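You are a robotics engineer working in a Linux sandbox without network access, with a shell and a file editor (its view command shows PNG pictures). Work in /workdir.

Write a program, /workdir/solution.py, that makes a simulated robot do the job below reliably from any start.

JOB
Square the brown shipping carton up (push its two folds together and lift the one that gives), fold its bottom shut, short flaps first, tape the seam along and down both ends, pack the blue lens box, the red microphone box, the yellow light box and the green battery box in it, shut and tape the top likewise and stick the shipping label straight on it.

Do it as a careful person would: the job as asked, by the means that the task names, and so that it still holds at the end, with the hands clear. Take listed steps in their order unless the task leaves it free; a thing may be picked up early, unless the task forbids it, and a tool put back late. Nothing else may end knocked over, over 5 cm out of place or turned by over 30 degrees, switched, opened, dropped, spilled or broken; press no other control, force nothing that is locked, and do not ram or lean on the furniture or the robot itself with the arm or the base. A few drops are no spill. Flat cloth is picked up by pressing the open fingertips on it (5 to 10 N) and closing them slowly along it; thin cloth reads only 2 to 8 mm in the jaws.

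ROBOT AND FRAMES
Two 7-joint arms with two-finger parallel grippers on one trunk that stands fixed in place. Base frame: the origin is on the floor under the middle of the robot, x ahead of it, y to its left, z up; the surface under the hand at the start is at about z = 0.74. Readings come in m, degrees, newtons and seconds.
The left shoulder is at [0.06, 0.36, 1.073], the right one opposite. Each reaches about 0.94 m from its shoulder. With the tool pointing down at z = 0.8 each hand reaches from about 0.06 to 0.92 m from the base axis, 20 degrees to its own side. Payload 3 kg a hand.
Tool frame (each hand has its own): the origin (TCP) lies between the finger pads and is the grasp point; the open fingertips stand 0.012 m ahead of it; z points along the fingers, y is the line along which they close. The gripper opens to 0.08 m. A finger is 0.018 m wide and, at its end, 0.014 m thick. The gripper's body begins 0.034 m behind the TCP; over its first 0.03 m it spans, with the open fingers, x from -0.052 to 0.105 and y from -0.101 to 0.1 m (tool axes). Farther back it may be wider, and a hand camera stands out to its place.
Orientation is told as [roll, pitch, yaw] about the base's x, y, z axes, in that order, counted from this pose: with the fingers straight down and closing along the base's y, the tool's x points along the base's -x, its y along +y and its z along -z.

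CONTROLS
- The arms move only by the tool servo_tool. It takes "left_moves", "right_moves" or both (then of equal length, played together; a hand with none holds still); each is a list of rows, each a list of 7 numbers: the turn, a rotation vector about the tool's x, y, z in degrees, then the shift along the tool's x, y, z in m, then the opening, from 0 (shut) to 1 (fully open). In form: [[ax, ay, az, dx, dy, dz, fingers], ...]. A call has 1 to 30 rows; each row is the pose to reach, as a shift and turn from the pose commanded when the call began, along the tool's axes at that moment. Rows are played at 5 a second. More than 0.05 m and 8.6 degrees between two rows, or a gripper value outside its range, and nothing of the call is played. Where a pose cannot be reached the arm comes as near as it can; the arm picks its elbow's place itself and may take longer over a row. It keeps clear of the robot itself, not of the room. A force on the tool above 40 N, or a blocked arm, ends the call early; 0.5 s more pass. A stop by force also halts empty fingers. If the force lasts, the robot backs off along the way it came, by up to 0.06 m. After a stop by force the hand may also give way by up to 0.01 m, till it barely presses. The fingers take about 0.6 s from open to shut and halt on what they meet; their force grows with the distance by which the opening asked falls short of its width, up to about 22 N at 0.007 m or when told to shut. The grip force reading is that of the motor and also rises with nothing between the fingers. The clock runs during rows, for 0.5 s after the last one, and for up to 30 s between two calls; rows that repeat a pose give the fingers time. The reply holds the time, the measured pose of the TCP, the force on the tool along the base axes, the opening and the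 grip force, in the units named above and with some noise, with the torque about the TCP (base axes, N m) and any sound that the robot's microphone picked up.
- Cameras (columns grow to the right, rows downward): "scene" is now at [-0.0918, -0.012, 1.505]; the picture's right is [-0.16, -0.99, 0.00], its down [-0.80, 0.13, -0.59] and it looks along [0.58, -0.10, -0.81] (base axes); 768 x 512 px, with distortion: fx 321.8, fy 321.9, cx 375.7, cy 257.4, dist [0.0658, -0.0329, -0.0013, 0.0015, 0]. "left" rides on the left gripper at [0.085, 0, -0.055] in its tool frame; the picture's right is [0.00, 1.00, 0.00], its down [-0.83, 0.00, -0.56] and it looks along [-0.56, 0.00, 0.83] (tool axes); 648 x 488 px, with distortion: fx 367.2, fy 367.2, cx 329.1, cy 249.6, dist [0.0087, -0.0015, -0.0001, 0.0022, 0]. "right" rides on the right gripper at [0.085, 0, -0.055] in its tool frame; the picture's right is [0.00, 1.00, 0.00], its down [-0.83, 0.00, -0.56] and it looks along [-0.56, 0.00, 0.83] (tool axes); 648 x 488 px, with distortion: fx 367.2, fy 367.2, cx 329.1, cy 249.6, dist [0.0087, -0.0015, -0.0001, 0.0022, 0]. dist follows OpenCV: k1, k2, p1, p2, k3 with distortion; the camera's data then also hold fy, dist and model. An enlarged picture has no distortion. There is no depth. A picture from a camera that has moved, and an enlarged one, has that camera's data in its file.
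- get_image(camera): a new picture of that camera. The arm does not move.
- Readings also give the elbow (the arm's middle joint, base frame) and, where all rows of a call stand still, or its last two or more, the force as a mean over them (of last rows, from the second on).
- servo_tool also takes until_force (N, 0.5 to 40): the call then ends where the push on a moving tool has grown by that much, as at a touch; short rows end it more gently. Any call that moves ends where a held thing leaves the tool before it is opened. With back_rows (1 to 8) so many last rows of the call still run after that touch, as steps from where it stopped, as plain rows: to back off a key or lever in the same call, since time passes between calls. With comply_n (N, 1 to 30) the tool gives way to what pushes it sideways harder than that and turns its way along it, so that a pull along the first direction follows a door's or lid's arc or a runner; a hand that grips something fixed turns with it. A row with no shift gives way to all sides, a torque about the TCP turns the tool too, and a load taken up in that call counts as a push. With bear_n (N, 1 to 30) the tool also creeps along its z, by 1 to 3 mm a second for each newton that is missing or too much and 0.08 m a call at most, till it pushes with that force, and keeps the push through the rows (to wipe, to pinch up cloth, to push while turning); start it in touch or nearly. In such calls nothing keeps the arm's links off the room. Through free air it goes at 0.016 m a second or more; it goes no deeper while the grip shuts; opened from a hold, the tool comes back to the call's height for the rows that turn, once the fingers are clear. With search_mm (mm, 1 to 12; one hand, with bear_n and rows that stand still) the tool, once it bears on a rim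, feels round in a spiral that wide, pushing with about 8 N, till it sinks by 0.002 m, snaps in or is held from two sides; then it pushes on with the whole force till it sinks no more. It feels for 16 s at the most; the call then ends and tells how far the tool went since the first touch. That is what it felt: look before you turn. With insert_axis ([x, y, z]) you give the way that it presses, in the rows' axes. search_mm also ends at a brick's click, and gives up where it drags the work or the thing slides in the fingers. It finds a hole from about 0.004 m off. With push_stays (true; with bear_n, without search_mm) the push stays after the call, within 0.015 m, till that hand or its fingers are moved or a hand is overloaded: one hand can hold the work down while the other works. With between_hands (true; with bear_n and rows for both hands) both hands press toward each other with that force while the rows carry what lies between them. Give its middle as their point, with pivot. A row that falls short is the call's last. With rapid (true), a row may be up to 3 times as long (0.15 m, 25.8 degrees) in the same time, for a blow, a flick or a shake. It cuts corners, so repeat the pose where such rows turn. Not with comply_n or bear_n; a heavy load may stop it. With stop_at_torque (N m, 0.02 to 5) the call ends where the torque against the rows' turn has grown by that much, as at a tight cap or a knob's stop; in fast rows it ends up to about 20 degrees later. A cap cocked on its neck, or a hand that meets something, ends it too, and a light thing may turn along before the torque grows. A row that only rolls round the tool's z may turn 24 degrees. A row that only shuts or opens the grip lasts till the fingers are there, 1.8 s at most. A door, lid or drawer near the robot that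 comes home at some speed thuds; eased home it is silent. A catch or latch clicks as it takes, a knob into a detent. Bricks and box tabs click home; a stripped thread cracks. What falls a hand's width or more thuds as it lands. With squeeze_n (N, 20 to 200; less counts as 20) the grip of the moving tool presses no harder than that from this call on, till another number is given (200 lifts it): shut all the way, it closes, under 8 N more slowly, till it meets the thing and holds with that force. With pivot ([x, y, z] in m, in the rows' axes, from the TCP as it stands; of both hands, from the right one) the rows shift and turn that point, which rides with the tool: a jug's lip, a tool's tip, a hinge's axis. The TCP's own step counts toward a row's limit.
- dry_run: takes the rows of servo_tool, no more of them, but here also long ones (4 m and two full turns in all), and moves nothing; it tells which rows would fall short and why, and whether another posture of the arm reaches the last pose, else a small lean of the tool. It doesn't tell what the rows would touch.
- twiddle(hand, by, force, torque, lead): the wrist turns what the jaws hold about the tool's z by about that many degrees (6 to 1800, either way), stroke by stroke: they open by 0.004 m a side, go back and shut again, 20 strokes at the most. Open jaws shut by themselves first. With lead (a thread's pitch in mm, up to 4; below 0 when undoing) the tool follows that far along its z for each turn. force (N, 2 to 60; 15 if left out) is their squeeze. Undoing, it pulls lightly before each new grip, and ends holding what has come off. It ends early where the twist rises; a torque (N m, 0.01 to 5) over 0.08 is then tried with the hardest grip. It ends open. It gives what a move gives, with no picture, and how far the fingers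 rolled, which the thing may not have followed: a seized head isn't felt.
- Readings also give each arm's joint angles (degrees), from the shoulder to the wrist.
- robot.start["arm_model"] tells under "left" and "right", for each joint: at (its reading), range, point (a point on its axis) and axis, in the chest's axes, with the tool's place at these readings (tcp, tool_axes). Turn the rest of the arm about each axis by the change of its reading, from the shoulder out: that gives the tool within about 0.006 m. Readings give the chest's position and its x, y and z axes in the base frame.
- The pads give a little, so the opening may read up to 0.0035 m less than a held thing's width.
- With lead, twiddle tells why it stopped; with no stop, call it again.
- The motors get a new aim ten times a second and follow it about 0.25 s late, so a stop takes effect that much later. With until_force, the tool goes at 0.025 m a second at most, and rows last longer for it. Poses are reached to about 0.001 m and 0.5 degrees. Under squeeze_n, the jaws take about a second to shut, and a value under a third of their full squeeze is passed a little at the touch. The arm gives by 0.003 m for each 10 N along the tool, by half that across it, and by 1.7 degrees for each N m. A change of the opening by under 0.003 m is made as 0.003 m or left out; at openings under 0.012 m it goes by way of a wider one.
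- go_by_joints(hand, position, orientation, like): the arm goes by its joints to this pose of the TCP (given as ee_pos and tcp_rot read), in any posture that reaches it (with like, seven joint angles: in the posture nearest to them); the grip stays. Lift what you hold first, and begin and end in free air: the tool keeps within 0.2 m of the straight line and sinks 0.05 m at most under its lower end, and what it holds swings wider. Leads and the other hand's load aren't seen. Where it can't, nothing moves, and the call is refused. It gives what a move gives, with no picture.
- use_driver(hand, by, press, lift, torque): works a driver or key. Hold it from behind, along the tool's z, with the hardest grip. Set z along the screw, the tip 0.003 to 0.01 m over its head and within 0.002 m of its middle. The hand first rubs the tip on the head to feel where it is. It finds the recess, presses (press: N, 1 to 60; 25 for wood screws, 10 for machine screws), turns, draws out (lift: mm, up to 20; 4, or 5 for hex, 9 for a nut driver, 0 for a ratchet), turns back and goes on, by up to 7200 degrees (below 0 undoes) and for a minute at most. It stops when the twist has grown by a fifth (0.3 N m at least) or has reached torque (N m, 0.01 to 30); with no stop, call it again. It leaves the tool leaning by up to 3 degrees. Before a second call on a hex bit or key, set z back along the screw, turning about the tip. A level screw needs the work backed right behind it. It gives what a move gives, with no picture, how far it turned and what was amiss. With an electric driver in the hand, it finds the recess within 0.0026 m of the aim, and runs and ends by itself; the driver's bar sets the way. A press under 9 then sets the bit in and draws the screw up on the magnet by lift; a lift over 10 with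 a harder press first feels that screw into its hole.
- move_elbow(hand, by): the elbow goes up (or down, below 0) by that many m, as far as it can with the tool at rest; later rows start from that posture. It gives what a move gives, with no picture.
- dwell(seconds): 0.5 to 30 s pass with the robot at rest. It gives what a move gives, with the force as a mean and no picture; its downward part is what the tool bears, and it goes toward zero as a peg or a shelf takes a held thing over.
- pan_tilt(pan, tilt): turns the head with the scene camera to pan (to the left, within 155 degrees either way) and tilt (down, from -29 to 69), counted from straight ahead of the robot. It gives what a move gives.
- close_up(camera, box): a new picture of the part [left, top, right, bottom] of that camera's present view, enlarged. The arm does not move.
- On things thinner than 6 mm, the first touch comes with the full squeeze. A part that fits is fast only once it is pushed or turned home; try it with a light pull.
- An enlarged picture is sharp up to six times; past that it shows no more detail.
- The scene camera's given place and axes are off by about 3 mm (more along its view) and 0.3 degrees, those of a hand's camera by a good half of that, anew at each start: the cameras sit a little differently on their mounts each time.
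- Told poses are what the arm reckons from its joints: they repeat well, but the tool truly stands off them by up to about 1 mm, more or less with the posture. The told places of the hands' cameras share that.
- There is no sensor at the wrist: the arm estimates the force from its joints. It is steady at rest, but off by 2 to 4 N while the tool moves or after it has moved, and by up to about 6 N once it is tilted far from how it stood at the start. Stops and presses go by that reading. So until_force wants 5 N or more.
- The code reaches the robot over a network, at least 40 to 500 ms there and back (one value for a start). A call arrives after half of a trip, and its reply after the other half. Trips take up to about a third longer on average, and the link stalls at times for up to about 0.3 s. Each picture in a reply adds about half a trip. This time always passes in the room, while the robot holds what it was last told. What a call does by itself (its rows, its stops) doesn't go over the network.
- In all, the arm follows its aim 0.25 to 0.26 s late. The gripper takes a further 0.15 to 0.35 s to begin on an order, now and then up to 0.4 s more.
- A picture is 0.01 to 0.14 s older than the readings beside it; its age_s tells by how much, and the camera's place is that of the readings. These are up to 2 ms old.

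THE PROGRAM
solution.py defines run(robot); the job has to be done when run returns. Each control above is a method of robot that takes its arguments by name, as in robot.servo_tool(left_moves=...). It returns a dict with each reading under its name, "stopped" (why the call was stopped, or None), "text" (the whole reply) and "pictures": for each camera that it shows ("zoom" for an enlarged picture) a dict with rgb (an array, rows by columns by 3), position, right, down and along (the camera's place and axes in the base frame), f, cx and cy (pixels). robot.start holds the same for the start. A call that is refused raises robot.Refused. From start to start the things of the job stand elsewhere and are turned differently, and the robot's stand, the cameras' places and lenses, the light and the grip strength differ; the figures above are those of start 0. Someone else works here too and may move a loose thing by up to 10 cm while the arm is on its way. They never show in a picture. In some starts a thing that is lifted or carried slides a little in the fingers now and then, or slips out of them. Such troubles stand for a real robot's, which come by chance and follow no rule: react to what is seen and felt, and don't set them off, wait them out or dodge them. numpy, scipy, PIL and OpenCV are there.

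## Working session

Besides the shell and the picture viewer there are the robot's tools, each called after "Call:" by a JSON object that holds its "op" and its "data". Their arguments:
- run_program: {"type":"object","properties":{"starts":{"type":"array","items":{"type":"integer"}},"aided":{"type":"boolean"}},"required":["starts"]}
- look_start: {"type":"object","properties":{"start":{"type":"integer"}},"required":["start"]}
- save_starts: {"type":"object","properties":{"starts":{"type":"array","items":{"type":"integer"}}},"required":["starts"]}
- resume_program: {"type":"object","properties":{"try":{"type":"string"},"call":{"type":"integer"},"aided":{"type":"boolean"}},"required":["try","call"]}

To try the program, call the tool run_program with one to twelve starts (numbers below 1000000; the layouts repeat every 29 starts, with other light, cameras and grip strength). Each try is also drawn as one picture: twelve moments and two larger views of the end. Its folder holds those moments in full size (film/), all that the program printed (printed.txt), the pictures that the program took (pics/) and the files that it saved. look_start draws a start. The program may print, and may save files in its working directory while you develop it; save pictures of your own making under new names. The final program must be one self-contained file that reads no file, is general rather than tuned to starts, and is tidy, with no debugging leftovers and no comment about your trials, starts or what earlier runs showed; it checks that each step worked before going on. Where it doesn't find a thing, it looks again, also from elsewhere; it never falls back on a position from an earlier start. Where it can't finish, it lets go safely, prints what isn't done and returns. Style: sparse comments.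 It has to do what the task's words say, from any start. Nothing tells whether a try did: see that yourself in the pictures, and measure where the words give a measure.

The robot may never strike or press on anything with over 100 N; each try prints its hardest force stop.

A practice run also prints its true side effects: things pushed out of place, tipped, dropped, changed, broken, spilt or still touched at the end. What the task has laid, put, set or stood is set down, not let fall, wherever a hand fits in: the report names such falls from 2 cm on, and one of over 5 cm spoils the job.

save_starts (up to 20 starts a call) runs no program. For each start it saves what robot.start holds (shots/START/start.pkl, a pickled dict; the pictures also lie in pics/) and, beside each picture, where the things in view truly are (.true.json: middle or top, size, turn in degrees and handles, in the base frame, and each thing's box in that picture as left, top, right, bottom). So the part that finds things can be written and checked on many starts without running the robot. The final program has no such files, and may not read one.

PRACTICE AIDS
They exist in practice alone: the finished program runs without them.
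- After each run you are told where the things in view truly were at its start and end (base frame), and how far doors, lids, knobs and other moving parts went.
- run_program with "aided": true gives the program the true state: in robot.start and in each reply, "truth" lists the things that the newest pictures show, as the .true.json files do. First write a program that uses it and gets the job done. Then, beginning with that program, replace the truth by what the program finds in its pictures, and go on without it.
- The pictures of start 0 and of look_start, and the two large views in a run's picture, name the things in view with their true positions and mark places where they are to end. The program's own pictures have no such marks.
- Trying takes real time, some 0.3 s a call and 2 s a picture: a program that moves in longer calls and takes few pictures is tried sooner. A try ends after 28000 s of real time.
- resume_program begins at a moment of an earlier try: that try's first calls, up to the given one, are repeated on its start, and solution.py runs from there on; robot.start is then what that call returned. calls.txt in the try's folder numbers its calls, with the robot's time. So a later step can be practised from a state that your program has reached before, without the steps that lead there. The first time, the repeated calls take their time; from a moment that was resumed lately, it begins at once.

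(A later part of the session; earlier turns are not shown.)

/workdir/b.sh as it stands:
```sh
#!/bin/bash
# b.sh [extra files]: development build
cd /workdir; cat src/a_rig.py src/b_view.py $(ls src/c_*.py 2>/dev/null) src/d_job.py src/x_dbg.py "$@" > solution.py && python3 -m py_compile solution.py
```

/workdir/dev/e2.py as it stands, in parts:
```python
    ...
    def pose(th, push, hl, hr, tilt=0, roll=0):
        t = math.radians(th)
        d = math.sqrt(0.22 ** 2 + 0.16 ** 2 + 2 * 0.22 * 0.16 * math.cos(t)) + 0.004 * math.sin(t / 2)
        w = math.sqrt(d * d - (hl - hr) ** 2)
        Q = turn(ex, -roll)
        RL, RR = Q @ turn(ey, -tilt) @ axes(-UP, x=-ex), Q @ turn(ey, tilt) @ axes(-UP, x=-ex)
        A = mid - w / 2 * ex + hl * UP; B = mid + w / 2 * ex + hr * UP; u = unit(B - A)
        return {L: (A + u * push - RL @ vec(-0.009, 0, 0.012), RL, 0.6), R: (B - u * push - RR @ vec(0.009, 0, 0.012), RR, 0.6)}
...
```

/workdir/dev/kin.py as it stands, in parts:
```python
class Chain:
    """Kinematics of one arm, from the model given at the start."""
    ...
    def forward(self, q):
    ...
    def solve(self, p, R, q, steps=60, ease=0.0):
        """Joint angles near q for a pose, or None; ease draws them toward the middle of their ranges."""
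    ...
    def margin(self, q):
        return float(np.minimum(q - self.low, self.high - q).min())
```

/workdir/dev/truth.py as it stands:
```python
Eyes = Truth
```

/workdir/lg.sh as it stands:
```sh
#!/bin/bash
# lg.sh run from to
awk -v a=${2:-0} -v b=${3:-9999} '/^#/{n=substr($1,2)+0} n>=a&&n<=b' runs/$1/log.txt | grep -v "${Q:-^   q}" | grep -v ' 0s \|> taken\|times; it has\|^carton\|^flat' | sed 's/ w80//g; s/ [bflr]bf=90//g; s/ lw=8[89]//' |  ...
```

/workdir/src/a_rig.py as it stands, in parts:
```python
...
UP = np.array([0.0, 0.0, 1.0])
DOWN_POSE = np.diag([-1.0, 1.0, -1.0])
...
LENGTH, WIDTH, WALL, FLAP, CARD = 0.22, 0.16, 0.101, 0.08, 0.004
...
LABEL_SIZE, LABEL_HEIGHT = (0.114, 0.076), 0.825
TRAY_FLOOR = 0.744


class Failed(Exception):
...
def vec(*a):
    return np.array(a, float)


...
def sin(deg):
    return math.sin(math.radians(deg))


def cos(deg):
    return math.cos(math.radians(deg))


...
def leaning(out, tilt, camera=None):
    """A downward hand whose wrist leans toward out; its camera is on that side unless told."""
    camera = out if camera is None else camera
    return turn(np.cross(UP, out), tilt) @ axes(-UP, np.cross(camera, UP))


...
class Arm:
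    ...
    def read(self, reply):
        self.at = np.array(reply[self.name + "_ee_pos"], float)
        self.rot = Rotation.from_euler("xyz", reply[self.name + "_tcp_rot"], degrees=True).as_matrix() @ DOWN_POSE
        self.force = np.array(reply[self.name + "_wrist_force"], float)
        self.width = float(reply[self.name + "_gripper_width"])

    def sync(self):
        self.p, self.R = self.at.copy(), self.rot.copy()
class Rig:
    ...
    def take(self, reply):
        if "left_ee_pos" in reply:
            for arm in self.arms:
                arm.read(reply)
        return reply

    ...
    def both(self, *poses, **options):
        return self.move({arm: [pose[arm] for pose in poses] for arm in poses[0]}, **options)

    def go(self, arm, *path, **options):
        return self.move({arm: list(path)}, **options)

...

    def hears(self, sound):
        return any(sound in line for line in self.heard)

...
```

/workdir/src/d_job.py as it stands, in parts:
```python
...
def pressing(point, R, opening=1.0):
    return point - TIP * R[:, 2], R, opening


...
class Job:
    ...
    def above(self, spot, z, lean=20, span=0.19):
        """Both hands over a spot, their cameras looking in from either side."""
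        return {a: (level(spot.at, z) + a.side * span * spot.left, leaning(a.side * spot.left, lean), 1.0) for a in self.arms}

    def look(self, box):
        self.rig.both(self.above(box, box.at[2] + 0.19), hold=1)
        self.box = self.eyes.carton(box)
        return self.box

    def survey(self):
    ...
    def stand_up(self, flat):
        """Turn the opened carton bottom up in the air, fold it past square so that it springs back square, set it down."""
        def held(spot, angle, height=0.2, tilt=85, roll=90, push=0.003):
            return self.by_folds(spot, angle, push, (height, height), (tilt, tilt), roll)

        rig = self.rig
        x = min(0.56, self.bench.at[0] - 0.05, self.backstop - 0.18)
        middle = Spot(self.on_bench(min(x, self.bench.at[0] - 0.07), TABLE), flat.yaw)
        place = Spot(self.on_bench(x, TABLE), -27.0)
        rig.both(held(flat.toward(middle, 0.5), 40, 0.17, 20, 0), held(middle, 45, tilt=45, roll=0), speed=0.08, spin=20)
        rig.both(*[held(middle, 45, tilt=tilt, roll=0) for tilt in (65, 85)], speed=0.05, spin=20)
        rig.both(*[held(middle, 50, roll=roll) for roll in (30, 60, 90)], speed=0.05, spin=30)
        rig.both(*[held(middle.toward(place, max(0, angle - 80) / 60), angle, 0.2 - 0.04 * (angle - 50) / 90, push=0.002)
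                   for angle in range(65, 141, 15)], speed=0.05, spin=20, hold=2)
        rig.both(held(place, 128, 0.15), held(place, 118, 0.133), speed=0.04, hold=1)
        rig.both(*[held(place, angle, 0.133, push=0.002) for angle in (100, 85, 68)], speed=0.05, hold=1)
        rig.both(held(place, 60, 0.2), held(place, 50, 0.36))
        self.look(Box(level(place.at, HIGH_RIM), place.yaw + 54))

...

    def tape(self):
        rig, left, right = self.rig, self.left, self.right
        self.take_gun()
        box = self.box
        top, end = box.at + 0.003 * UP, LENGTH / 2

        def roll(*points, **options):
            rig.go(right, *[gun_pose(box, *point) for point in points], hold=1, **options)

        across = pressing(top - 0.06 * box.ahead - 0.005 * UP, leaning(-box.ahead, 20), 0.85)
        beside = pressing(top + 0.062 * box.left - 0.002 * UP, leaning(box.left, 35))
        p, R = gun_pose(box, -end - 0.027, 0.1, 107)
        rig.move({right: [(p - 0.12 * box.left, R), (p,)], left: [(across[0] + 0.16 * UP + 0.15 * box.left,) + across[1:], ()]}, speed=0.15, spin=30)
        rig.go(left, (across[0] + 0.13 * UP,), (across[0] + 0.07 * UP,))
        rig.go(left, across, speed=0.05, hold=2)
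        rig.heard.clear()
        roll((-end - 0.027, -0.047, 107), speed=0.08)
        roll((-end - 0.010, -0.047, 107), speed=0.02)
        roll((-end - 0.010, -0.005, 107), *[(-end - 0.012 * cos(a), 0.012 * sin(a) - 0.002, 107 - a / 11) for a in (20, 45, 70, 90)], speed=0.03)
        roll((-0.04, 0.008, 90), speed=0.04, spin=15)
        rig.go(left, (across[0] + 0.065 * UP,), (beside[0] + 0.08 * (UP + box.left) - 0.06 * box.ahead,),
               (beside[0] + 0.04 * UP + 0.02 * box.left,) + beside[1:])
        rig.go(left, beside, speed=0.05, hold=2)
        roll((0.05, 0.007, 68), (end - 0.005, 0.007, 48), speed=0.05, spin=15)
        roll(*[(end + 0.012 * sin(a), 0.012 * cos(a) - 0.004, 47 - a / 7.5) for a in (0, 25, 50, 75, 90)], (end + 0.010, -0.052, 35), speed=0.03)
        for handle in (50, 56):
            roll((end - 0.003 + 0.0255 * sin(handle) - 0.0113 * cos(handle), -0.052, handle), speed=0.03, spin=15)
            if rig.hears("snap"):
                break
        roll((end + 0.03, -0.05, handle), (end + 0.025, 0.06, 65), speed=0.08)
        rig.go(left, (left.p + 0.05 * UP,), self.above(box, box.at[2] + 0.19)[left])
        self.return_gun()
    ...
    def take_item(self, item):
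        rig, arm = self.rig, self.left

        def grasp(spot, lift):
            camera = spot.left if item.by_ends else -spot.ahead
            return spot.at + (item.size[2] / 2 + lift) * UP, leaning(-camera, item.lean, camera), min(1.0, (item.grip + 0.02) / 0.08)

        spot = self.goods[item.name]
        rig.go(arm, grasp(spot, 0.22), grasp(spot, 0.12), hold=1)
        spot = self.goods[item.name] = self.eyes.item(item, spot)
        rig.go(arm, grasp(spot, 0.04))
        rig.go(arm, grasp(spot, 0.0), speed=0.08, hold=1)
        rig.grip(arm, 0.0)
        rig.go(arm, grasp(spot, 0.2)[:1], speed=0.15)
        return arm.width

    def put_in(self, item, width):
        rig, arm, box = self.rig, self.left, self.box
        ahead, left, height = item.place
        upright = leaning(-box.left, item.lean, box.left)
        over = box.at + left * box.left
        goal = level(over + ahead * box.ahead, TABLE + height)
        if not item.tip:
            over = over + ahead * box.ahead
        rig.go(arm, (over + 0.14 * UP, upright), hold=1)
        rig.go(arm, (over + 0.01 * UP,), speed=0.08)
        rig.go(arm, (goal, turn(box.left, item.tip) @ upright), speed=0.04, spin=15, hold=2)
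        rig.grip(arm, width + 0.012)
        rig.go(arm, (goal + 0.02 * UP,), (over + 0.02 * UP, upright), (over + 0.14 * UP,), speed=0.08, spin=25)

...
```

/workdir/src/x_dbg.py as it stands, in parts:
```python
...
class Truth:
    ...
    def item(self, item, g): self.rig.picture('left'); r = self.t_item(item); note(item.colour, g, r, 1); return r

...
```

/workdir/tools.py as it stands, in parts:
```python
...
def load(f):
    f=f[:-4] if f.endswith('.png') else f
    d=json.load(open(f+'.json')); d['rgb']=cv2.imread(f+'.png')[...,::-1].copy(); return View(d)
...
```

```bash
cd /workdir && ./lg.sh 039_start34 0 9999 170 | awk 'NR%1==0' | grep -n '>\|q[0-9]!' | head -50; ./lg.sh 039_start35 0 9999 200 | grep  '>\|q[0-9]!' | head -50; cat runs/039_start35/printed.txt
```

```text
52:   > heard: rip
54:   > heard: rip, rip
56:   > heard: rip, rip
60:   > heard: rip, rip, rip, rip
61:#79 145s tape:541 L[0.571,0.032,0.938] F[-3,4,10] R[0.323,-0.037,1.0] F[0,1,-4] w22 q4!7  C[0.574,0.042,0.871] y-180 t90 gun[0.36,-0.037,0.994] y0 t90 lbf=93 rbf=92
63:   > heard: snap
89:   > left hand out of reach, approached as far as the arm can: row 13 (row 13: the arm is stretched; short by 0.004 m and 1.0 degrees)
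Traceback (most recent call last):
  File "solution.py", line 639, in run
    step()
    ~~~~^^
  File "solution.py", line 303, in survey
    self.label, self.gun, self.flat, self.goods = self.eyes.survey()
                                                  ~~~~~~~~~~~~~~~~^^
  File "solution.py", line 713, in survey
    r = lab, self.t_gun(), self.t_flat(), {i.name: self.t_item(i) for i in ITEMS}
                           ~~~~~~~~~~~^^
  File "solution.py", line 694, in t_flat
    t = T(self.rig, 'C'); y = t['yaw'] + 90
                              ~^^^^^^^
TypeError: 'NoneType' object is not subscriptable
```

```bash
cd /workdir && cat ik1.py | head -40; ./lg.sh 039_start34 56 92 190; grep -h 'F\b\|F\[' runs/035_start25/printed.txt | tail -22 | cut -c1-220
```

```text
exec(open('tools.py').read()); exec(open('dev/box.py').read())
ch=chains(); C=ch['right']; print(C.low,C.high)
rng=np.random.default_rng(0)
def sols(C,p,R,n=25):
    out=[]
    for k in range(n):
        q=C.solve(p,R,C.low+(C.high-C.low)*(0.15+0.7*rng.random(7)),steps=80,ease=0.15)
        if q is not None and not any(np.abs(q-o).max()<40 for o in out): out.append(q)
    return sorted(out,key=lambda q:-C.margin(q))
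if __name__=='__main__':
  for xl,yl in ((.492,-.463),(.5,-.297),(.75,-.447)):
    for gam in (40,55):
        R=leaning(vec(-1,0,0),90-gam,vec(0,-1,0))
        for tag,p in (('pick',vec(xl-.05,yl,.836)),('place',vec(xl-.165,yl+.37,.875))):
            print(xl,yl,gam,tag,[(np.round(q).astype(int).tolist(),round(C.margin(q))) for q in sols(C,p,R)[:3]])
#56 90s carry_to:479 L[0.57,0.122,1.039] F[-4,2,0] R[0.57,-0.196,1.038] F[3,2,0]  bbf=43 fbf=43 lbf=93 rbf=92
#57 91s look:297 L[0.57,0.153,1.112] F[-2,4,-2] R[0.57,-0.227,1.112] F[1,1,1]  bbf=43 fbf=43 lbf=93 rbf=92
#61 96s take_gun:502 L[0.57,0.153,1.112] F[-2,3,-1] R[0.657,-0.34,0.928] F[1,1,0] w48  bbf=43 board[0.69,-0.385,0.745] y-90 t0 fbf=43 feeder[0.776,-0.447,0.787] y-90 t0 lbf=93 rbf=92
#64 97s take_gun:504 L[0.57,0.153,1.112] F[-1,4,1] R[0.657,-0.34,0.83] F[1,1,0] w48  bbf=43 fbf=43 lbf=93 rbf=92
#65 98s take_gun:505 L[0.57,0.153,1.112] F[-2,3,-1] R[0.657,-0.34,0.779] F[1,0,-1] w48  bbf=43 fbf=43 lbf=93 rbf=92
#66 100s take_gun:506 L[0.57,0.153,1.112] F[-2,4,0] R[0.657,-0.34,0.779] F[0,1,-1] w22  bbf=43 fbf=43 lbf=93 rbf=92
#67 102s take_gun:507 L[0.57,0.153,1.112] F[-1,4,-1] R[0.657,-0.34,0.809] F[1,0,-4] w22  bbf=43 fbf=43 gun[0.69,-0.322,0.809] y0 t0 lbf=93 rbf=92
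#68 104s take_gun:508 L[0.57,0.152,1.112] F[-1,2,-2] R[0.657,-0.34,1.078] F[2,1,-5] w22  bbf=43 fbf=43 gun[0.69,-0.323,1.078] y0 t0 lbf=93 rbf=92
#69 111s tape:529 L[0.506,0.113,1.092] F[-1,2,-1] w68 R[0.788,-0.038,1.184] F[3,2,-5] w22  bbf=43 fbf=43 gun[0.795,-0.038,1.147] y180 t90 lbf=93 rbf=92
#70 112s tape:530 L[0.506,-0.038,1.001] F[-1,2,-2] w68 R[0.788,-0.038,1.184] F[4,1,-4] w22  bbf=43 fbf=43 lbf=93 rbf=92
#71 115s tape:531 L[0.506,-0.039,0.938] F[0,2,12] w67 R[0.788,-0.038,1.184] F[3,0,-4] w22  lbf=93 rbf=92
#72 118s tape:533 L[0.506,-0.039,0.938] F[0,2,12] w67 R[0.788,-0.037,1.037] F[3,0,-5] w22  gun[0.795,-0.037,1.0] y-180 t90 lbf=93 rbf=92
#73 120s tape:534 L[0.506,-0.039,0.938] F[-1,2,12] w67 R[0.773,-0.037,1.038] F[9,1,-3] w22  gun[0.781,-0.037,1.001] y180 t90 lbf=93 rbf=92
   > heard: rip
#74 124s tape:535 L[0.506,-0.039,0.938] F[0,3,12] w67 R[0.738,-0.038,1.104] F[4,1,-4] w22  gun[0.75,-0.037,1.068] y-180 t90 lbf=93 rbf=92
   > heard: rip, rip
#75 127s tape:536 L[0.506,-0.039,0.938] F[1,3,11] w67 R[0.641,-0.037,1.11] F[4,2,4] w22  gun[0.658,-0.037,1.077] y-172 t90 lbf=93 rbf=92
   > heard: rip, rip
#76 132s tape:537 L[0.569,0.052,0.973] F[-3,4,-1] R[0.641,-0.037,1.11] F[3,0,3] w22  gun[0.658,-0.037,1.076] y-178 t90 lbf=93 rbf=92
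#77 134s tape:539 L[0.57,0.033,0.938] F[-5,6,10] R[0.641,-0.037,1.11] F[4,0,3] w22  gun[0.658,-0.037,1.076] y-155 t90 lbf=93 rbf=92
#78 140s tape:540 L[0.57,0.032,0.938] F[-4,4,10] R[0.371,-0.038,1.085] F[3,1,4] w22  gun[0.406,-0.038,1.073] y0 t90 lbf=93 rbf=92
   > heard: rip, rip, rip, rip
#79 145s tape:541 L[0.571,0.032,0.938] F[-3,4,10] R[0.323,-0.037,1.0] F[0,1,-4] w22 q4!7  C[0.574,0.042,0.871] y-180 t90 gun[0.36,-0.037,0.994] y0 t90 lbf=93 rbf=92
#80 147s tape:543 L[0.571,0.032,0.938] F[0,2,9] R[0.361,-0.037,1.028] F[-1,1,-6] w22  gun[0.395,-0.037,1.012] y-1 t90 lbf=93 rbf=92
   > heard: snap
#81 150s tape:546 L[0.571,0.032,0.938] F[-2,3,10] R[0.389,-0.038,1.158] F[3,1,-5] w22  gun[0.418,-0.038,1.135] y0 t90 lbf=93 rbf=92
#82 152s tape:547 L[0.569,0.154,1.112] F[0,2,0] R[0.389,-0.037,1.158] F[3,1,-5] w22  lbf=93 rbf=92
#83 158s return_gun:512 L[0.57,0.153,1.112] F[-1,4,0] R[0.657,-0.339,0.809] F[1,1,-3] w22  gun[0.69,-0.322,0.809] y0 t0 lbf=93 rbf=92
#84 160s return_gun:513 L[0.57,0.153,1.112] F[-1,2,-1] R[0.656,-0.339,0.779] F[1,1,-4] w22  gun[0.69,-0.322,0.779] y0 t0 lbf=93 rbf=92
#85 162s return_gun:514 L[0.57,0.153,1.112] F[-1,2,-2] R[0.657,-0.339,0.779] F[2,0,0] w48  lbf=93 rbf=92
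#86 164s return_gun:515 L[0.57,0.153,1.112] F[-2,3,0] R[0.657,-0.34,1.029] F[2,0,0] w48  lbf=93 rbf=92
#87 167s look:297 L[0.57,0.153,1.112] F[-2,4,0] R[0.57,-0.227,1.112] F[1,1,1]  lbf=93 rbf=92
#91 170s take_by_walls:468 L[0.571,0.09,0.878] F[-4,5,-1] R[0.571,-0.167,0.878] F[2,2,1]  lbf=93 rbf=92
#92 171s take_by_walls:469 L[0.57,0.067,0.878] F[-3,3,-1] R[0.571,-0.146,0.877] F[2,0,0]  lbf=93 rbf=92
#10 held L[0.513, 0.017, 0.859] e7.0 F[1, 0, 16] w66.9 R[0.803, 0.019, 1.102] e0.6 F[0, 2, -9] w21.9  C[0.574, 0.101, 0.792] y0 t90 btf=90 bw=91 fbf=90 ftf=90 ltf=90 rbf=90 rtf=90 
#11 by wall L[0.513, 0.017, 0.859] e7.0 F[2, 0, 15] w66.9 R[0.803, 0.019, 0.942] e0.2 F[0, 4, -8] w21.9  C[0.574, 0.101, 0.792] y0 t90 btf=90 bw=91 fbf=90 ftf=90 ltf=90 rbf=90 rtf=90 
#12 press L[0.513, 0.017, 0.859] e7.0 F[1, 0, 16] w66.9 R[0.785, 0.017, 0.942] e2.7 F[5, 4, -9] w21.9  C[0.574, 0.101, 0.792] y0 t90 btf=90 bw=91 fbf=90 ftf=90 ltf=90 rbf=90 rtf=90 
#13 corner L[0.513, 0.017, 0.859] e6.8 F[1, 0, 15] w67.2 R[0.748, 0.018, 1.023] e1.4 F[2, 2, -8] w21.9  C[0.574, 0.101, 0.792] y0 t90 btf=90 bw=91 fbf=90 ftf=90 ltf=90 rbf=90 rtf=90 
#14 top L[0.513, 0.017, 0.859] e6.8 F[2, 0, 15] w67.2 R[0.653, 0.018, 1.03] e1.4 F[0, 3, -2] w21.9  C[0.574, 0.101, 0.792] y0 t90 btf=90 bw=91 fbf=90 ftf=90 ltf=90 rbf=90 rtf=90 
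#15  L[0.576, 0.108, 0.899] e0.6 F[-2, 0, 0] w79.8 R[0.654, 0.018, 1.03] e1.3 F[1, 2, -1] w21.9  C[0.574, 0.101, 0.792] y0 t90 btf=90 bw=91 fbf=90 ftf=90 ltf=90 rbf=90 rtf=90 
#16 held L[0.576, 0.091, 0.86] e6.4 F[-6, 7, 16] w79.4 R[0.653, 0.019, 1.03] e1.3 F[1, 2, -1] w21.9  C[0.574, 0.101, 0.792] y0 t90 btf=90 bw=91 fbf=90 ftf=90 ltf=90 rbf=90 rtf=90 
#17 top L[0.576, 0.09, 0.86] e6.4 F[-5, 6, 16] w79.4 R[0.404, 0.019, 1.02] e0.8 F[2, 2, 0] w22.1  C[0.574, 0.1, 0.792] y0 t90 btf=90 bw=91 fbf=90 ftf=90 ltf=90 rbf=90 rtf=90 
#18 down L[0.577, 0.09, 0.86] e6.4 F[-3, 5, 16] w79.6 R[0.345, 0.02, 0.918] e1.4 F[-2, 1, -8] w21.9  C[0.574, 0.1, 0.792] y0 t90 btf=90 bw=91 fbf=90 ftf=90 ltf=90 rbf=90 rtf=90 
#19 cut L[0.578, 0.09, 0.859] e6.4 F[0, 3, 12] w79.6 R[0.364, 0.02, 0.933] e3.5 F[-10, 1, -6] w21.9  C[0.576, 0.1, 0.792] y0 t90 btf=90 bw=91 fbf=90 ftf=90 ltf=90 rbf=90 rtf=90 
#20 away L[0.578, 0.09, 0.859] e6.4 F[0, 2, 12] w79.6 R[0.356, 0.019, 1.074] e1.0 F[1, 3, -9] w21.9  C[0.576, 0.1, 0.792] y0 t90 btf=90 bw=91 fbf=90 ftf=90 ltf=90 rbf=90 rtf=90 
#23 gun down L[0.575, 0.288, 1.004] e0.2 F[0, 1, 0] w79.8 R[0.607, -0.297, 0.78] e0.8 F[0, 1, -2] w21.9  C[0.575, 0.1, 0.792] y0 t90 btf=90 bw=91 ftf=90 ltf=90 rbf=90 rtf=90 
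```

```bash
cd /workdir && python3 - <<'E'
import re
s=open('src/d_job.py').read()
s=s.replace("for angle in range(65, 141, 15)], speed=0.05, spin=20, hold=2)","for angle in range(66, 137, 14)], speed=0.05, spin=20, hold=2)")
s=s.replace("max(0, angle - 80) / 60), angle, 0.2 - 0.04 * (angle - 50) / 90","max(0, angle - 80) / 56), angle, 0.2 - 0.04 * (angle - 50) / 86")
s=s.replace('''        self.rig.both(self.above(box, box.at[2] + 0.19), hold=1)
''','''        self.rig.both(self.above(box, box.at[2] + 0.19), hold=1)
        for arm in self.arms:
            self.rig.untwist(arm)
''')
s=s.replace('''        top, end = box.at + 0.003 * UP, LENGTH / 2
''','''        top, end = box.at + 0.002 * UP, LENGTH / 2
''')
s=s.replace("across = pressing(top - 0.06 * box.ahead - 0.005 * UP,","across = pressing(top - 0.06 * box.ahead,")
s=s.replace("beside = pressing(top + 0.062 * box.left - 0.002 * UP,","beside = pressing(top + 0.062 * box.left,")
s=s.replace("        rig.go(left, across, speed=0.05, hold=2)\n","        self.hold_down(across)\n")
s=s.replace("        rig.go(left, beside, speed=0.05, hold=2)\n","        self.hold_down(beside)\n")
s=s.replace("(-end - 0.012 * cos(a), 0.012 * sin(a) - 0.002, 107 - a / 11)","(-end - 0.011 * cos(a), 0.009 * sin(a) - 0.002, 107 - a / 11)")
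s=s.replace("roll((-0.04, 0.008, 90), speed","roll((-0.04, 0.007, 90), speed")
s=s.replace('''    def tape(self):
''','''    def hold_down(self, pose, force=16):
        rig, arm = self.rig, self.left
        free = arm.force[2]
        rig.go(arm, (pose[0] + 0.012 * UP,) + pose[1:], speed=0.06)
        rig.go(arm, pose, speed=0.02, hold=1)
        for _ in range(3):
            missing = force - (arm.force[2] - free)
            if abs(missing) < 3:
                break
            rig.go(arm, (arm.p - np.clip(0.0004 * missing, -0.003, 0.003) * UP,), speed=0.015, hold=1)

    def tape(self):
''')
s=s.replace('''            camera = spot.left if item.by_ends else -spot.ahead
''','''            camera = spot.left if item.by_ends else spot.ahead if far else -spot.ahead
''')
s=s.replace('''        spot = self.goods[item.name]
        rig.go(arm, grasp(spot, 0.22)''','''        spot = self.goods[item.name]
        far = spot.at[0] > 0.6
        rig.go(arm, grasp(spot, 0.22)''')
s=s.replace('''        rig.go(arm, (over + 0.14 * UP, upright), hold=1)
''','''        rig.go(arm, (over + 0.14 * UP, upright), hold=1)
        rig.untwist(arm, ELBOW_OUT, 15)
''')
open('src/d_job.py','w').write(s)
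s=open('src/a_rig.py').read()
s=s.replace('''TRAY_FLOOR = 0.744
''','''TRAY_FLOOR = 0.744
ELBOW_UP, ELBOW_OUT = (20, 0, 0, 130, 0, 50), (-10, 20, 40, 130, 0, 50)
''')
s=s.replace('''        self.width = float(reply[self.name + "_gripper_width"])
''','''        self.width = float(reply[self.name + "_gripper_width"])
        self.joints = np.array(reply[self.name + "_joint angles"], float)
''')
s=s.replace('''    def hears(self''','''    def untwist(self, arm, posture=ELBOW_UP, slack=30):
        """Keep the hand where it is and bring the arm back toward a posture."""
        if abs(arm.joints[2] - posture[2]) > slack:
            angles = Rotation.from_matrix(arm.R @ DOWN_POSE).as_euler("xyz", degrees=True)
            self.take(self.robot.go_by_joints(hand=arm.name, position=arm.p.tolist(), orientation=angles.tolist(),
                                              like=[*posture, float(arm.joints[6])]))

    def hears(self''')
open('src/a_rig.py','w').write(s)
E
cat > swiv.py <<'E'
import sys
exec(open('src/a_rig.py').read()); exec(open('dev/kin.py').read())
import pickle
np.set_printoptions(precision=3, suppress=True, linewidth=200)
d=pickle.load(open('shots/0/start.pkl','rb'))
ch={n:Chain(d['arm_model'][n],np.array(d['chest position']),d['chest axes']) for n in ('left','right')}
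def family(C,p,R,q,step=12,n=14):
    q=C.solve(p,R,q); out=[]
    if q is None: return out
    for sgn in (-1,1):
        qq=q.copy(); prev=None; L=[]
        for i in range(n*4):
            at,rot,pts,sp=C.forward(qq); J=np.vstack([np.cross(sp,at-pts).T,sp.T]); v=np.linalg.svd(J)[2][-1]
            if prev is None: v=v*np.sign(v[2])*sgn
            elif v@prev<0: v=-v
            prev=v; q2=C.solve(p,R,qq+v*step/4)
            if q2 is None or C.margin(q2)<2: break
            qq=q2
            if i%4==3: L.append(qq)
        out+= L[::-1]+[q] if sgn<0 else L
    return out
if __name__=='__main__':
    C=ch['left']
    for c in (vec(.44,.113,0),vec(.38,.05,0),vec(.57,-.04,0)):
        print('carton',c)
        p=c+vec(.004,.006,.782); R=leaning(vec(0,-1,0),22,vec(0,1,0))
        for q in family(C,p,R,[30,20,0,120,0,60,-60],16,9):
            at,rot,pts,sp=C.forward(q); W=pts[5]; ax=sp[5]
            E=c+vec(-.112,0,.92)+np.linspace(-.08,.08,17)[:,None]*vec(0,1,0)
            S=W+np.linspace(-.11,.03,15)[:,None]*ax
            print(np.round(q).astype(int),'elbow',pts[3],'wrist',W,'ax',ax,'clear %.3f'%np.linalg.norm(E[:,None]-S[None],axis=2).min(),'m',round(C.margin(q)))
    q=np.array([-95,-33,136,136,11,35,-56.]); at,rot,pts,sp=C.forward(q); c=vec(.432,.112,0)
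    E=c+vec(-.112,0,.92)+np.linspace(-.08,.08,17)[:,None]*vec(0,1,0); S=pts[5]+np.linspace(-.11,.03,15)[:,None]*sp[5]; print('run 40',at,pts[5],sp[5],np.linalg.norm(E[:,None]-S[None],axis=2).min())
E
python3 swiv.py
```

```text
carton [0.44  0.113 0.   ]
[110  62 -66 132  55  53 -86] elbow [0.028 0.057 1.192] wrist [0.356 0.047 0.976] ax [0.069 0.925 0.374] clear 0.054 m 37
[106  54 -61 133  46  46 -81] elbow [0.054 0.073 1.228] wrist [0.357 0.055 0.979] ax [0.162 0.915 0.37 ] clear 0.052 m 41
[101  47 -57 134  36  41 -74] elbow [0.08  0.091 1.257] wrist [0.359 0.063 0.983] ax [0.268 0.893 0.361] clear 0.050 m 40
[ 95  41 -52 135  26  38 -68] elbow [0.104 0.111 1.28 ] wrist [0.363 0.073 0.987] ax [0.381 0.857 0.346] clear 0.048 m 39
[ 88  36 -47 135  16  36 -61] elbow [0.127 0.132 1.297] wrist [0.367 0.082 0.99 ] ax [0.492 0.807 0.326] clear 0.047 m 39
[ 81  32 -40 136   6  35 -54] elbow [0.148 0.153 1.309] wrist [0.373 0.09  0.994] ax [0.593 0.747 0.302] clear 0.048 m 38
[ 72  28 -33 136  -3  34 -47] elbow [0.167 0.173 1.318] wrist [0.379 0.097 0.996] ax [0.679 0.68  0.275] clear 0.052 m 38
[ 63  26 -25 136 -11  35 -41] elbow [0.185 0.192 1.324] wrist [0.386 0.103 0.999] ax [0.75  0.613 0.248] clear 0.057 m 38
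[ 53  25 -16 135 -18  36 -36] elbow [0.2   0.211 1.327] wrist [0.392 0.107 1.001] ax [0.807 0.548 0.221] clear 0.061 m 39
[ 43  24  -7 135 -25  38 -32] elbow [0.214 0.229 1.329] wrist [0.398 0.111 1.002] ax [0.851 0.487 0.197] clear 0.064 m 39
[ 33  24   3 134 -31  39 -28] elbow [0.228 0.246 1.329] wrist [0.403 0.114 1.003] ax [0.887 0.429 0.173] clear 0.067 m 40
[ 23  24  13 134 -36  41 -24] elbow [0.242 0.265 1.327] wrist [0.409 0.116 1.004] ax [0.916 0.373 0.151] clear 0.070 m 40
[ 12  26  22 133 -42  44 -20] elbow [0.255 0.285 1.323] wrist [0.414 0.118 1.005] ax [0.94  0.317 0.128] clear 0.073 m 41
[  3  29  32 133 -48  47 -16] elbow [0.27  0.307 1.317] wrist [0.419 0.12  1.006] ax [0.959 0.262 0.106] clear 0.075 m 41
[ -7  32  42 132 -54  52 -13] elbow [0.286 0.332 1.307] wrist [0.424 0.121 1.006] ax [0.975 0.206 0.083] clear 0.078 m 42
[-15  38  50 131 -60  57  -9] elbow [0.303 0.361 1.291] wrist [0.43  0.122 1.007] ax [0.987 0.151 0.061] clear 0.080 m 43
[-23  44  58 130 -66  64  -6] elbow [0.32  0.393 1.268] wrist [0.434 0.123 1.007] ax [0.994 0.102 0.041] clear 0.082 m 44
[-28  53  65 130 -73  71  -4] elbow [0.335 0.425 1.236] wrist [0.438 0.123 1.007] ax [0.998 0.06  0.024] clear 0.084 m 44
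[-33  62  70 129 -79  80  -2] elbow [0.347 0.454 1.196] wrist [0.441 0.123 1.007] ax [0.999 0.031 0.012] clear 0.086 m 37
carton [0.38 0.05 0.  ]
[120  60 -65 131  53  55 -76] elbow [-0.019  0.071  1.202] wrist [ 0.299 -0.001  0.982] ax [0.247 0.898 0.363] clear 0.050 m 39
[115  52 -61 133  44  49 -70] elbow [0.01  0.083 1.238] wrist [0.301 0.006 0.985] ax [0.338 0.873 0.353] clear 0.049 m 41
[109  44 -56 134  35  45 -64] elbow [0.04  0.097 1.266] wrist [0.305 0.014 0.988] ax [0.437 0.834 0.337] clear 0.047 m 40
[103  39 -50 134  25  41 -57] elbow [0.068 0.114 1.287] wrist [0.31  0.022 0.992] ax [0.538 0.782 0.316] clear 0.047 m 40
[ 96  34 -44 135  16  39 -51] elbow [0.095 0.131 1.303] wrist [0.316 0.03  0.995] ax [0.633 0.718 0.29 ] clear 0.050 m 39
[ 88  30 -37 135   7  38 -44] elbow [0.119 0.148 1.314] wrist [0.323 0.037 0.998] ax [0.715 0.648 0.262] clear 0.054 m 39
[ 79  27 -29 135  -2  38 -38] elbow [0.141 0.165 1.322] wrist [0.329 0.042 1.   ] ax [0.784 0.576 0.233] clear 0.059 m 39
[ 69  25 -21 135  -9  38 -33] elbow [0.16  0.18  1.326] wrist [0.336 0.047 1.002] ax [0.838 0.506 0.204] clear 0.063 m 39
[ 59  24 -11 135 -16  39 -28] elbow [0.178 0.196 1.329] wrist [0.342 0.05  1.003] ax [0.88  0.44  0.178] clear 0.067 m 39
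[ 49  24  -2 135 -22  40 -24] elbow [0.195 0.21  1.33 ] wrist [0.348 0.053 1.004] ax [0.914 0.377 0.152] clear 0.070 m 39
[ 38  24   8 134 -28  42 -20] elbow [0.212 0.226 1.329] wrist [0.354 0.055 1.005] ax [0.94  0.316 0.128] clear 0.073 m 40
[ 28  25  18 134 -34  44 -16] elbow [0.229 0.242 1.326] wrist [0.36  0.057 1.006] ax [0.961 0.255 0.103] clear 0.075 m 40
[ 18  27  27 133 -39  47 -12] elbow [0.246 0.26  1.322] wrist [0.366 0.058 1.006] ax [0.978 0.195 0.079] clear 0.078 m 41
[  8  30  37 132 -45  50  -8] elbow [0.266 0.28  1.314] wrist [0.371 0.059 1.007] ax [0.99  0.133 0.054] clear 0.081 m 42
[ -1  34  46 132 -52  55  -4] elbow [0.287 0.304 1.301] wrist [0.377 0.06  1.007] ax [0.997 0.07  0.028] clear 0.084 m 42
[ -9  40  54 131 -58  60  -1] elbow [0.309 0.33  1.282] wrist [0.383 0.06  1.007] ax [1.    0.01  0.004] clear 0.087 m 43
[-15  48  61 130 -65  67   3] elbow [0.331 0.359 1.255] wrist [0.388 0.06  1.007] ax [ 0.999 -0.045 -0.018] clear 0.090 m 44
[-20  57  67 129 -72  75   6] elbow [0.351 0.387 1.219] wrist [0.392 0.06  1.007] ax [ 0.995 -0.089 -0.036] clear 0.092 m 42
[-24  66  72 129 -78  84   7] elbow [0.365 0.412 1.176] wrist [0.395 0.059 1.007] ax [ 0.991 -0.121 -0.049] clear 0.094 m 33
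carton [ 0.57 -0.04  0.  ]
[ 93  90 -79  84  67  83 -78] elbow [0.127 0.041 1.055] wrist [ 0.488 -0.095  0.981] ax [0.205 0.907 0.367] clear 0.051 m 9
[ 91  83 -71  85  58  76 -76] elbow [0.135 0.043 1.088] wrist [ 0.489 -0.091  0.982] ax [0.249 0.898 0.363] clear 0.050 m 16
[ 88  75 -63  86  49  71 -72] elbow [0.147 0.049 1.119] wrist [ 0.49  -0.087  0.984] ax [0.307 0.883 0.357] clear 0.049 m 24
[ 84  68 -56  87  39  66 -68] elbow [0.162 0.059 1.146] wrist [ 0.492 -0.081  0.986] ax [0.375 0.86  0.347] clear 0.048 m 31
[ 79  62 -48  88  29  63 -63] elbow [0.18  0.072 1.17 ] wrist [ 0.495 -0.075  0.989] ax [0.45  0.828 0.335] clear 0.047 m 37
[ 73  57 -39  88  19  60 -58] elbow [0.198 0.088 1.189] wrist [ 0.499 -0.068  0.991] ax [0.528 0.788 0.318] clear 0.047 m 42
[ 66  54 -31  89  10  58 -53] elbow [0.218 0.106 1.204] wrist [ 0.504 -0.062  0.994] ax [0.603 0.739 0.299] clear 0.049 m 45
[ 59  51 -22  89   1  58 -48] elbow [0.237 0.124 1.214] wrist [ 0.509 -0.057  0.996] ax [0.673 0.685 0.277] clear 0.051 m 48
[ 51  49 -12  89  -8  58 -43] elbow [0.255 0.144 1.22 ] wrist [ 0.514 -0.052  0.998] ax [0.736 0.628 0.254] clear 0.056 m 50
[ 43  48  -2  88 -17  59 -38] elbow [0.274 0.163 1.222] wrist [ 0.52  -0.047  1.   ] ax [0.79  0.569 0.23 ] clear 0.060 m 51
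[ 35  49   7  88 -25  61 -33] elbow [0.291 0.183 1.221] wrist [ 0.526 -0.043  1.002] ax [0.835 0.51  0.206] clear 0.063 m 50
[ 28  50  17  87 -33  64 -29] elbow [0.308 0.203 1.216] wrist [ 0.531 -0.04   1.003] ax [0.873 0.452 0.183] clear 0.066 m 49
[ 20  53  27  87 -42  67 -25] elbow [0.325 0.224 1.207] wrist [ 0.536 -0.038  1.004] ax [0.904 0.397 0.16 ] clear 0.069 m 46
[ 13  56  37  86 -50  72 -22] elbow [0.34  0.244 1.193] wrist [ 0.541 -0.036  1.005] ax [0.928 0.346 0.14 ] clear 0.071 m 43
[  7  61  46  85 -58  77 -19] elbow [0.354 0.263 1.176] wrist [ 0.545 -0.034  1.005] ax [0.946 0.301 0.122] clear 0.074 m 38
[  2  67  56  84 -67  82 -17] elbow [0.367 0.282 1.153] wrist [ 0.549 -0.033  1.006] ax [0.959 0.264 0.107] clear 0.075 m 32
[ -2  74  64  84 -76  89 -15] elbow [0.376 0.297 1.127] wrist [ 0.552 -0.033  1.006] ax [0.967 0.237 0.096] clear 0.076 m 25
[ -5  81  73  84 -84  95 -14] elbow [0.382 0.309 1.097] wrist [ 0.553 -0.032  1.006] ax [0.971 0.222 0.09 ] clear 0.077 m 18
[ -7  89  81  84 -93 102 -14] elbow [0.384 0.317 1.064] wrist [ 0.553 -0.032  1.006] ax [0.971 0.22  0.089] clear 0.077 m 10
run 40 [0.443 0.119 0.784] [0.369 0.087 0.994] [0.545 0.778 0.314] 0.048515135950783723
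```

```bash
cd /workdir && sed -i 's/^ELBOW_UP, ELBOW_OUT = .*/ELBOW_UP, ELBOW_OUT = (30, 10, 0, 130, -10, 45), (5, 30, 40, 120, -50, 55)/' src/a_rig.py && python3 - <<'E'
import json,glob,numpy as np
for i in range(29):
    f=glob.glob(f'shots/{i}/pics/*scene.true.json')
    d=json.load(open(f[0])); d=d if isinstance(d,list) else d.get('things',d)
    T={t['name']:t for t in d}
    def c(n): 
        t=T.get(n); 
        return '%5.2f %5.2f %4d'%(*t['centre'][:2],t['yaw']) if t and 'centre' in t else '   -     -     -'
    print('%2d'%i,'lab',c('shipping label'),'C',c('brown shipping carton'),'blue',c('blue lens box'),'red',c('red microphone box'),'leaf',c([n for n in T if 'leaflet' in n][0]) if [n for n in T if 'leaflet' in n] else '')
E
./b.sh dev/truth.py
```

```text
 0 lab  0.49 -0.46  -92 C  0.46  0.02 -109 blue  0.52  0.32  -88 red  0.49  0.23   -4 leaf 
 1 lab  0.50 -0.30  -90 C  0.44  0.19  -83 blue  0.51  0.49  -86 red  0.48  0.40   -2 leaf 
 2 lab  0.70 -0.40  -90 C  0.67  0.06  -88 blue  0.71  0.39  -86 red  0.68  0.30   -2 leaf 
 3 lab  0.66 -0.45  -90 C  0.59  0.01  -89 blue  0.68  0.33  -86 red  0.65  0.24   -2 leaf 
 4 lab  0.50 -0.41  -90 C  0.46  0.08  -87 blue  0.52  0.38  -86 red  0.49  0.29   -2 leaf 
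 5 lab  0.75 -0.45  -90 C  0.65  0.05 -108 blue  0.76  0.34  -86 red  0.73  0.25   -2 leaf 
 6 lab  0.50 -0.50  -93 C  0.41 -0.01  -92 blue  0.55  0.28  -89 red  0.52  0.20   -5 leaf 
 7 lab  0.55 -0.30  -90 C  0.46  0.18  -81 blue  0.56  0.49  -86 red  0.53  0.40   -2 leaf  0.79  0.06  -89
 8 lab  0.52 -0.30  -90 C  0.44  0.21  -87 blue  0.52  0.48  -86 red  0.49  0.39   -2 leaf 
 9 lab  0.58 -0.41  -94 C  0.57  0.10  -81 blue  0.64  0.38  -90 red  0.61  0.29   -6 leaf 
10 lab  0.51 -0.46  -90 C  0.47  0.02 -113 blue  0.52  0.32  -86 red  0.49  0.23   -2 leaf  0.82  0.04  -82
11 lab  0.55 -0.37  -91 C  0.46  0.14 -101 blue  0.57  0.41  -87 red  0.54  0.33   -3 leaf 
12 lab  0.59 -0.35  -90 C  0.50  0.12  -91 blue  0.61  0.44  -86 red  0.58  0.35   -2 leaf 
13 lab  0.70 -0.42  -90 C  0.64  0.05  -81 blue  0.72  0.36  -86 red  0.69  0.28   -2 leaf 
14 lab  0.50 -0.35  -90 C  0.45  0.13  -88 blue  0.51  0.44  -86 red  0.48  0.35   -2 leaf  0.81  0.10  -90
15 lab  0.56 -0.41  -90 C  0.51  0.07 -102 blue  0.56  0.37  -86 red  0.54  0.29   -2 leaf 
16 lab  0.58 -0.46  -95 C  0.55  0.04  -83 blue  0.66  0.32  -91 red  0.62  0.24   -7 leaf  0.89  0.03  -79
17 lab  0.60 -0.37  -90 C  0.56  0.11  -99 blue  0.61  0.41  -86 red  0.58  0.33   -2 leaf 
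18 lab  0.50 -0.42  -91 C  0.45  0.05  -86 blue  0.52  0.37  -87 red  0.50  0.28   -3 leaf 
19 lab  0.55 -0.35  -90 C  0.47  0.14  -90 blue  0.56  0.44  -86 red  0.53  0.35   -2 leaf 
20 lab  0.53 -0.51  -92 C  0.49 -0.02  -76 blue  0.57  0.28  -88 red  0.54  0.19   -4 leaf 
21 lab  0.69 -0.41  -91 C  0.61  0.09  -99 blue  0.71  0.38  -87 red  0.68  0.29   -3 leaf 
22 lab  0.54 -0.37  -93 C  0.50  0.13  -86 blue  0.59  0.41  -89 red  0.56  0.33   -5 leaf  0.88  0.17  -81
23 lab  0.60 -0.50  -90 C  0.54 -0.02  -98 blue  0.61  0.29  -86 red  0.58  0.20   -2 leaf 
24 lab  0.64 -0.35  -91 C  0.59  0.12  -89 blue  0.66  0.43  -87 red  0.64  0.34   -3 leaf 
25 lab  0.70 -0.40  -90 C  0.56  0.11  -92 blue  0.71  0.39  -86 red  0.68  0.30   -2 leaf 
26 lab  0.51 -0.45  -91 C  0.45  0.06 -102 blue  0.53  0.34  -87 red  0.51  0.25   -3 leaf 
27 lab  0.55 -0.41  -92 C  0.49  0.06  -94 blue  0.58  0.37  -88 red  0.55  0.28   -4 leaf  0.81 -0.04  -86
28 lab  0.50 -0.40  -91 C  0.46  0.10  -95 blue  0.52  0.39  -87 red  0.49  0.30   -3 leaf  0.81  0.12  -70
```

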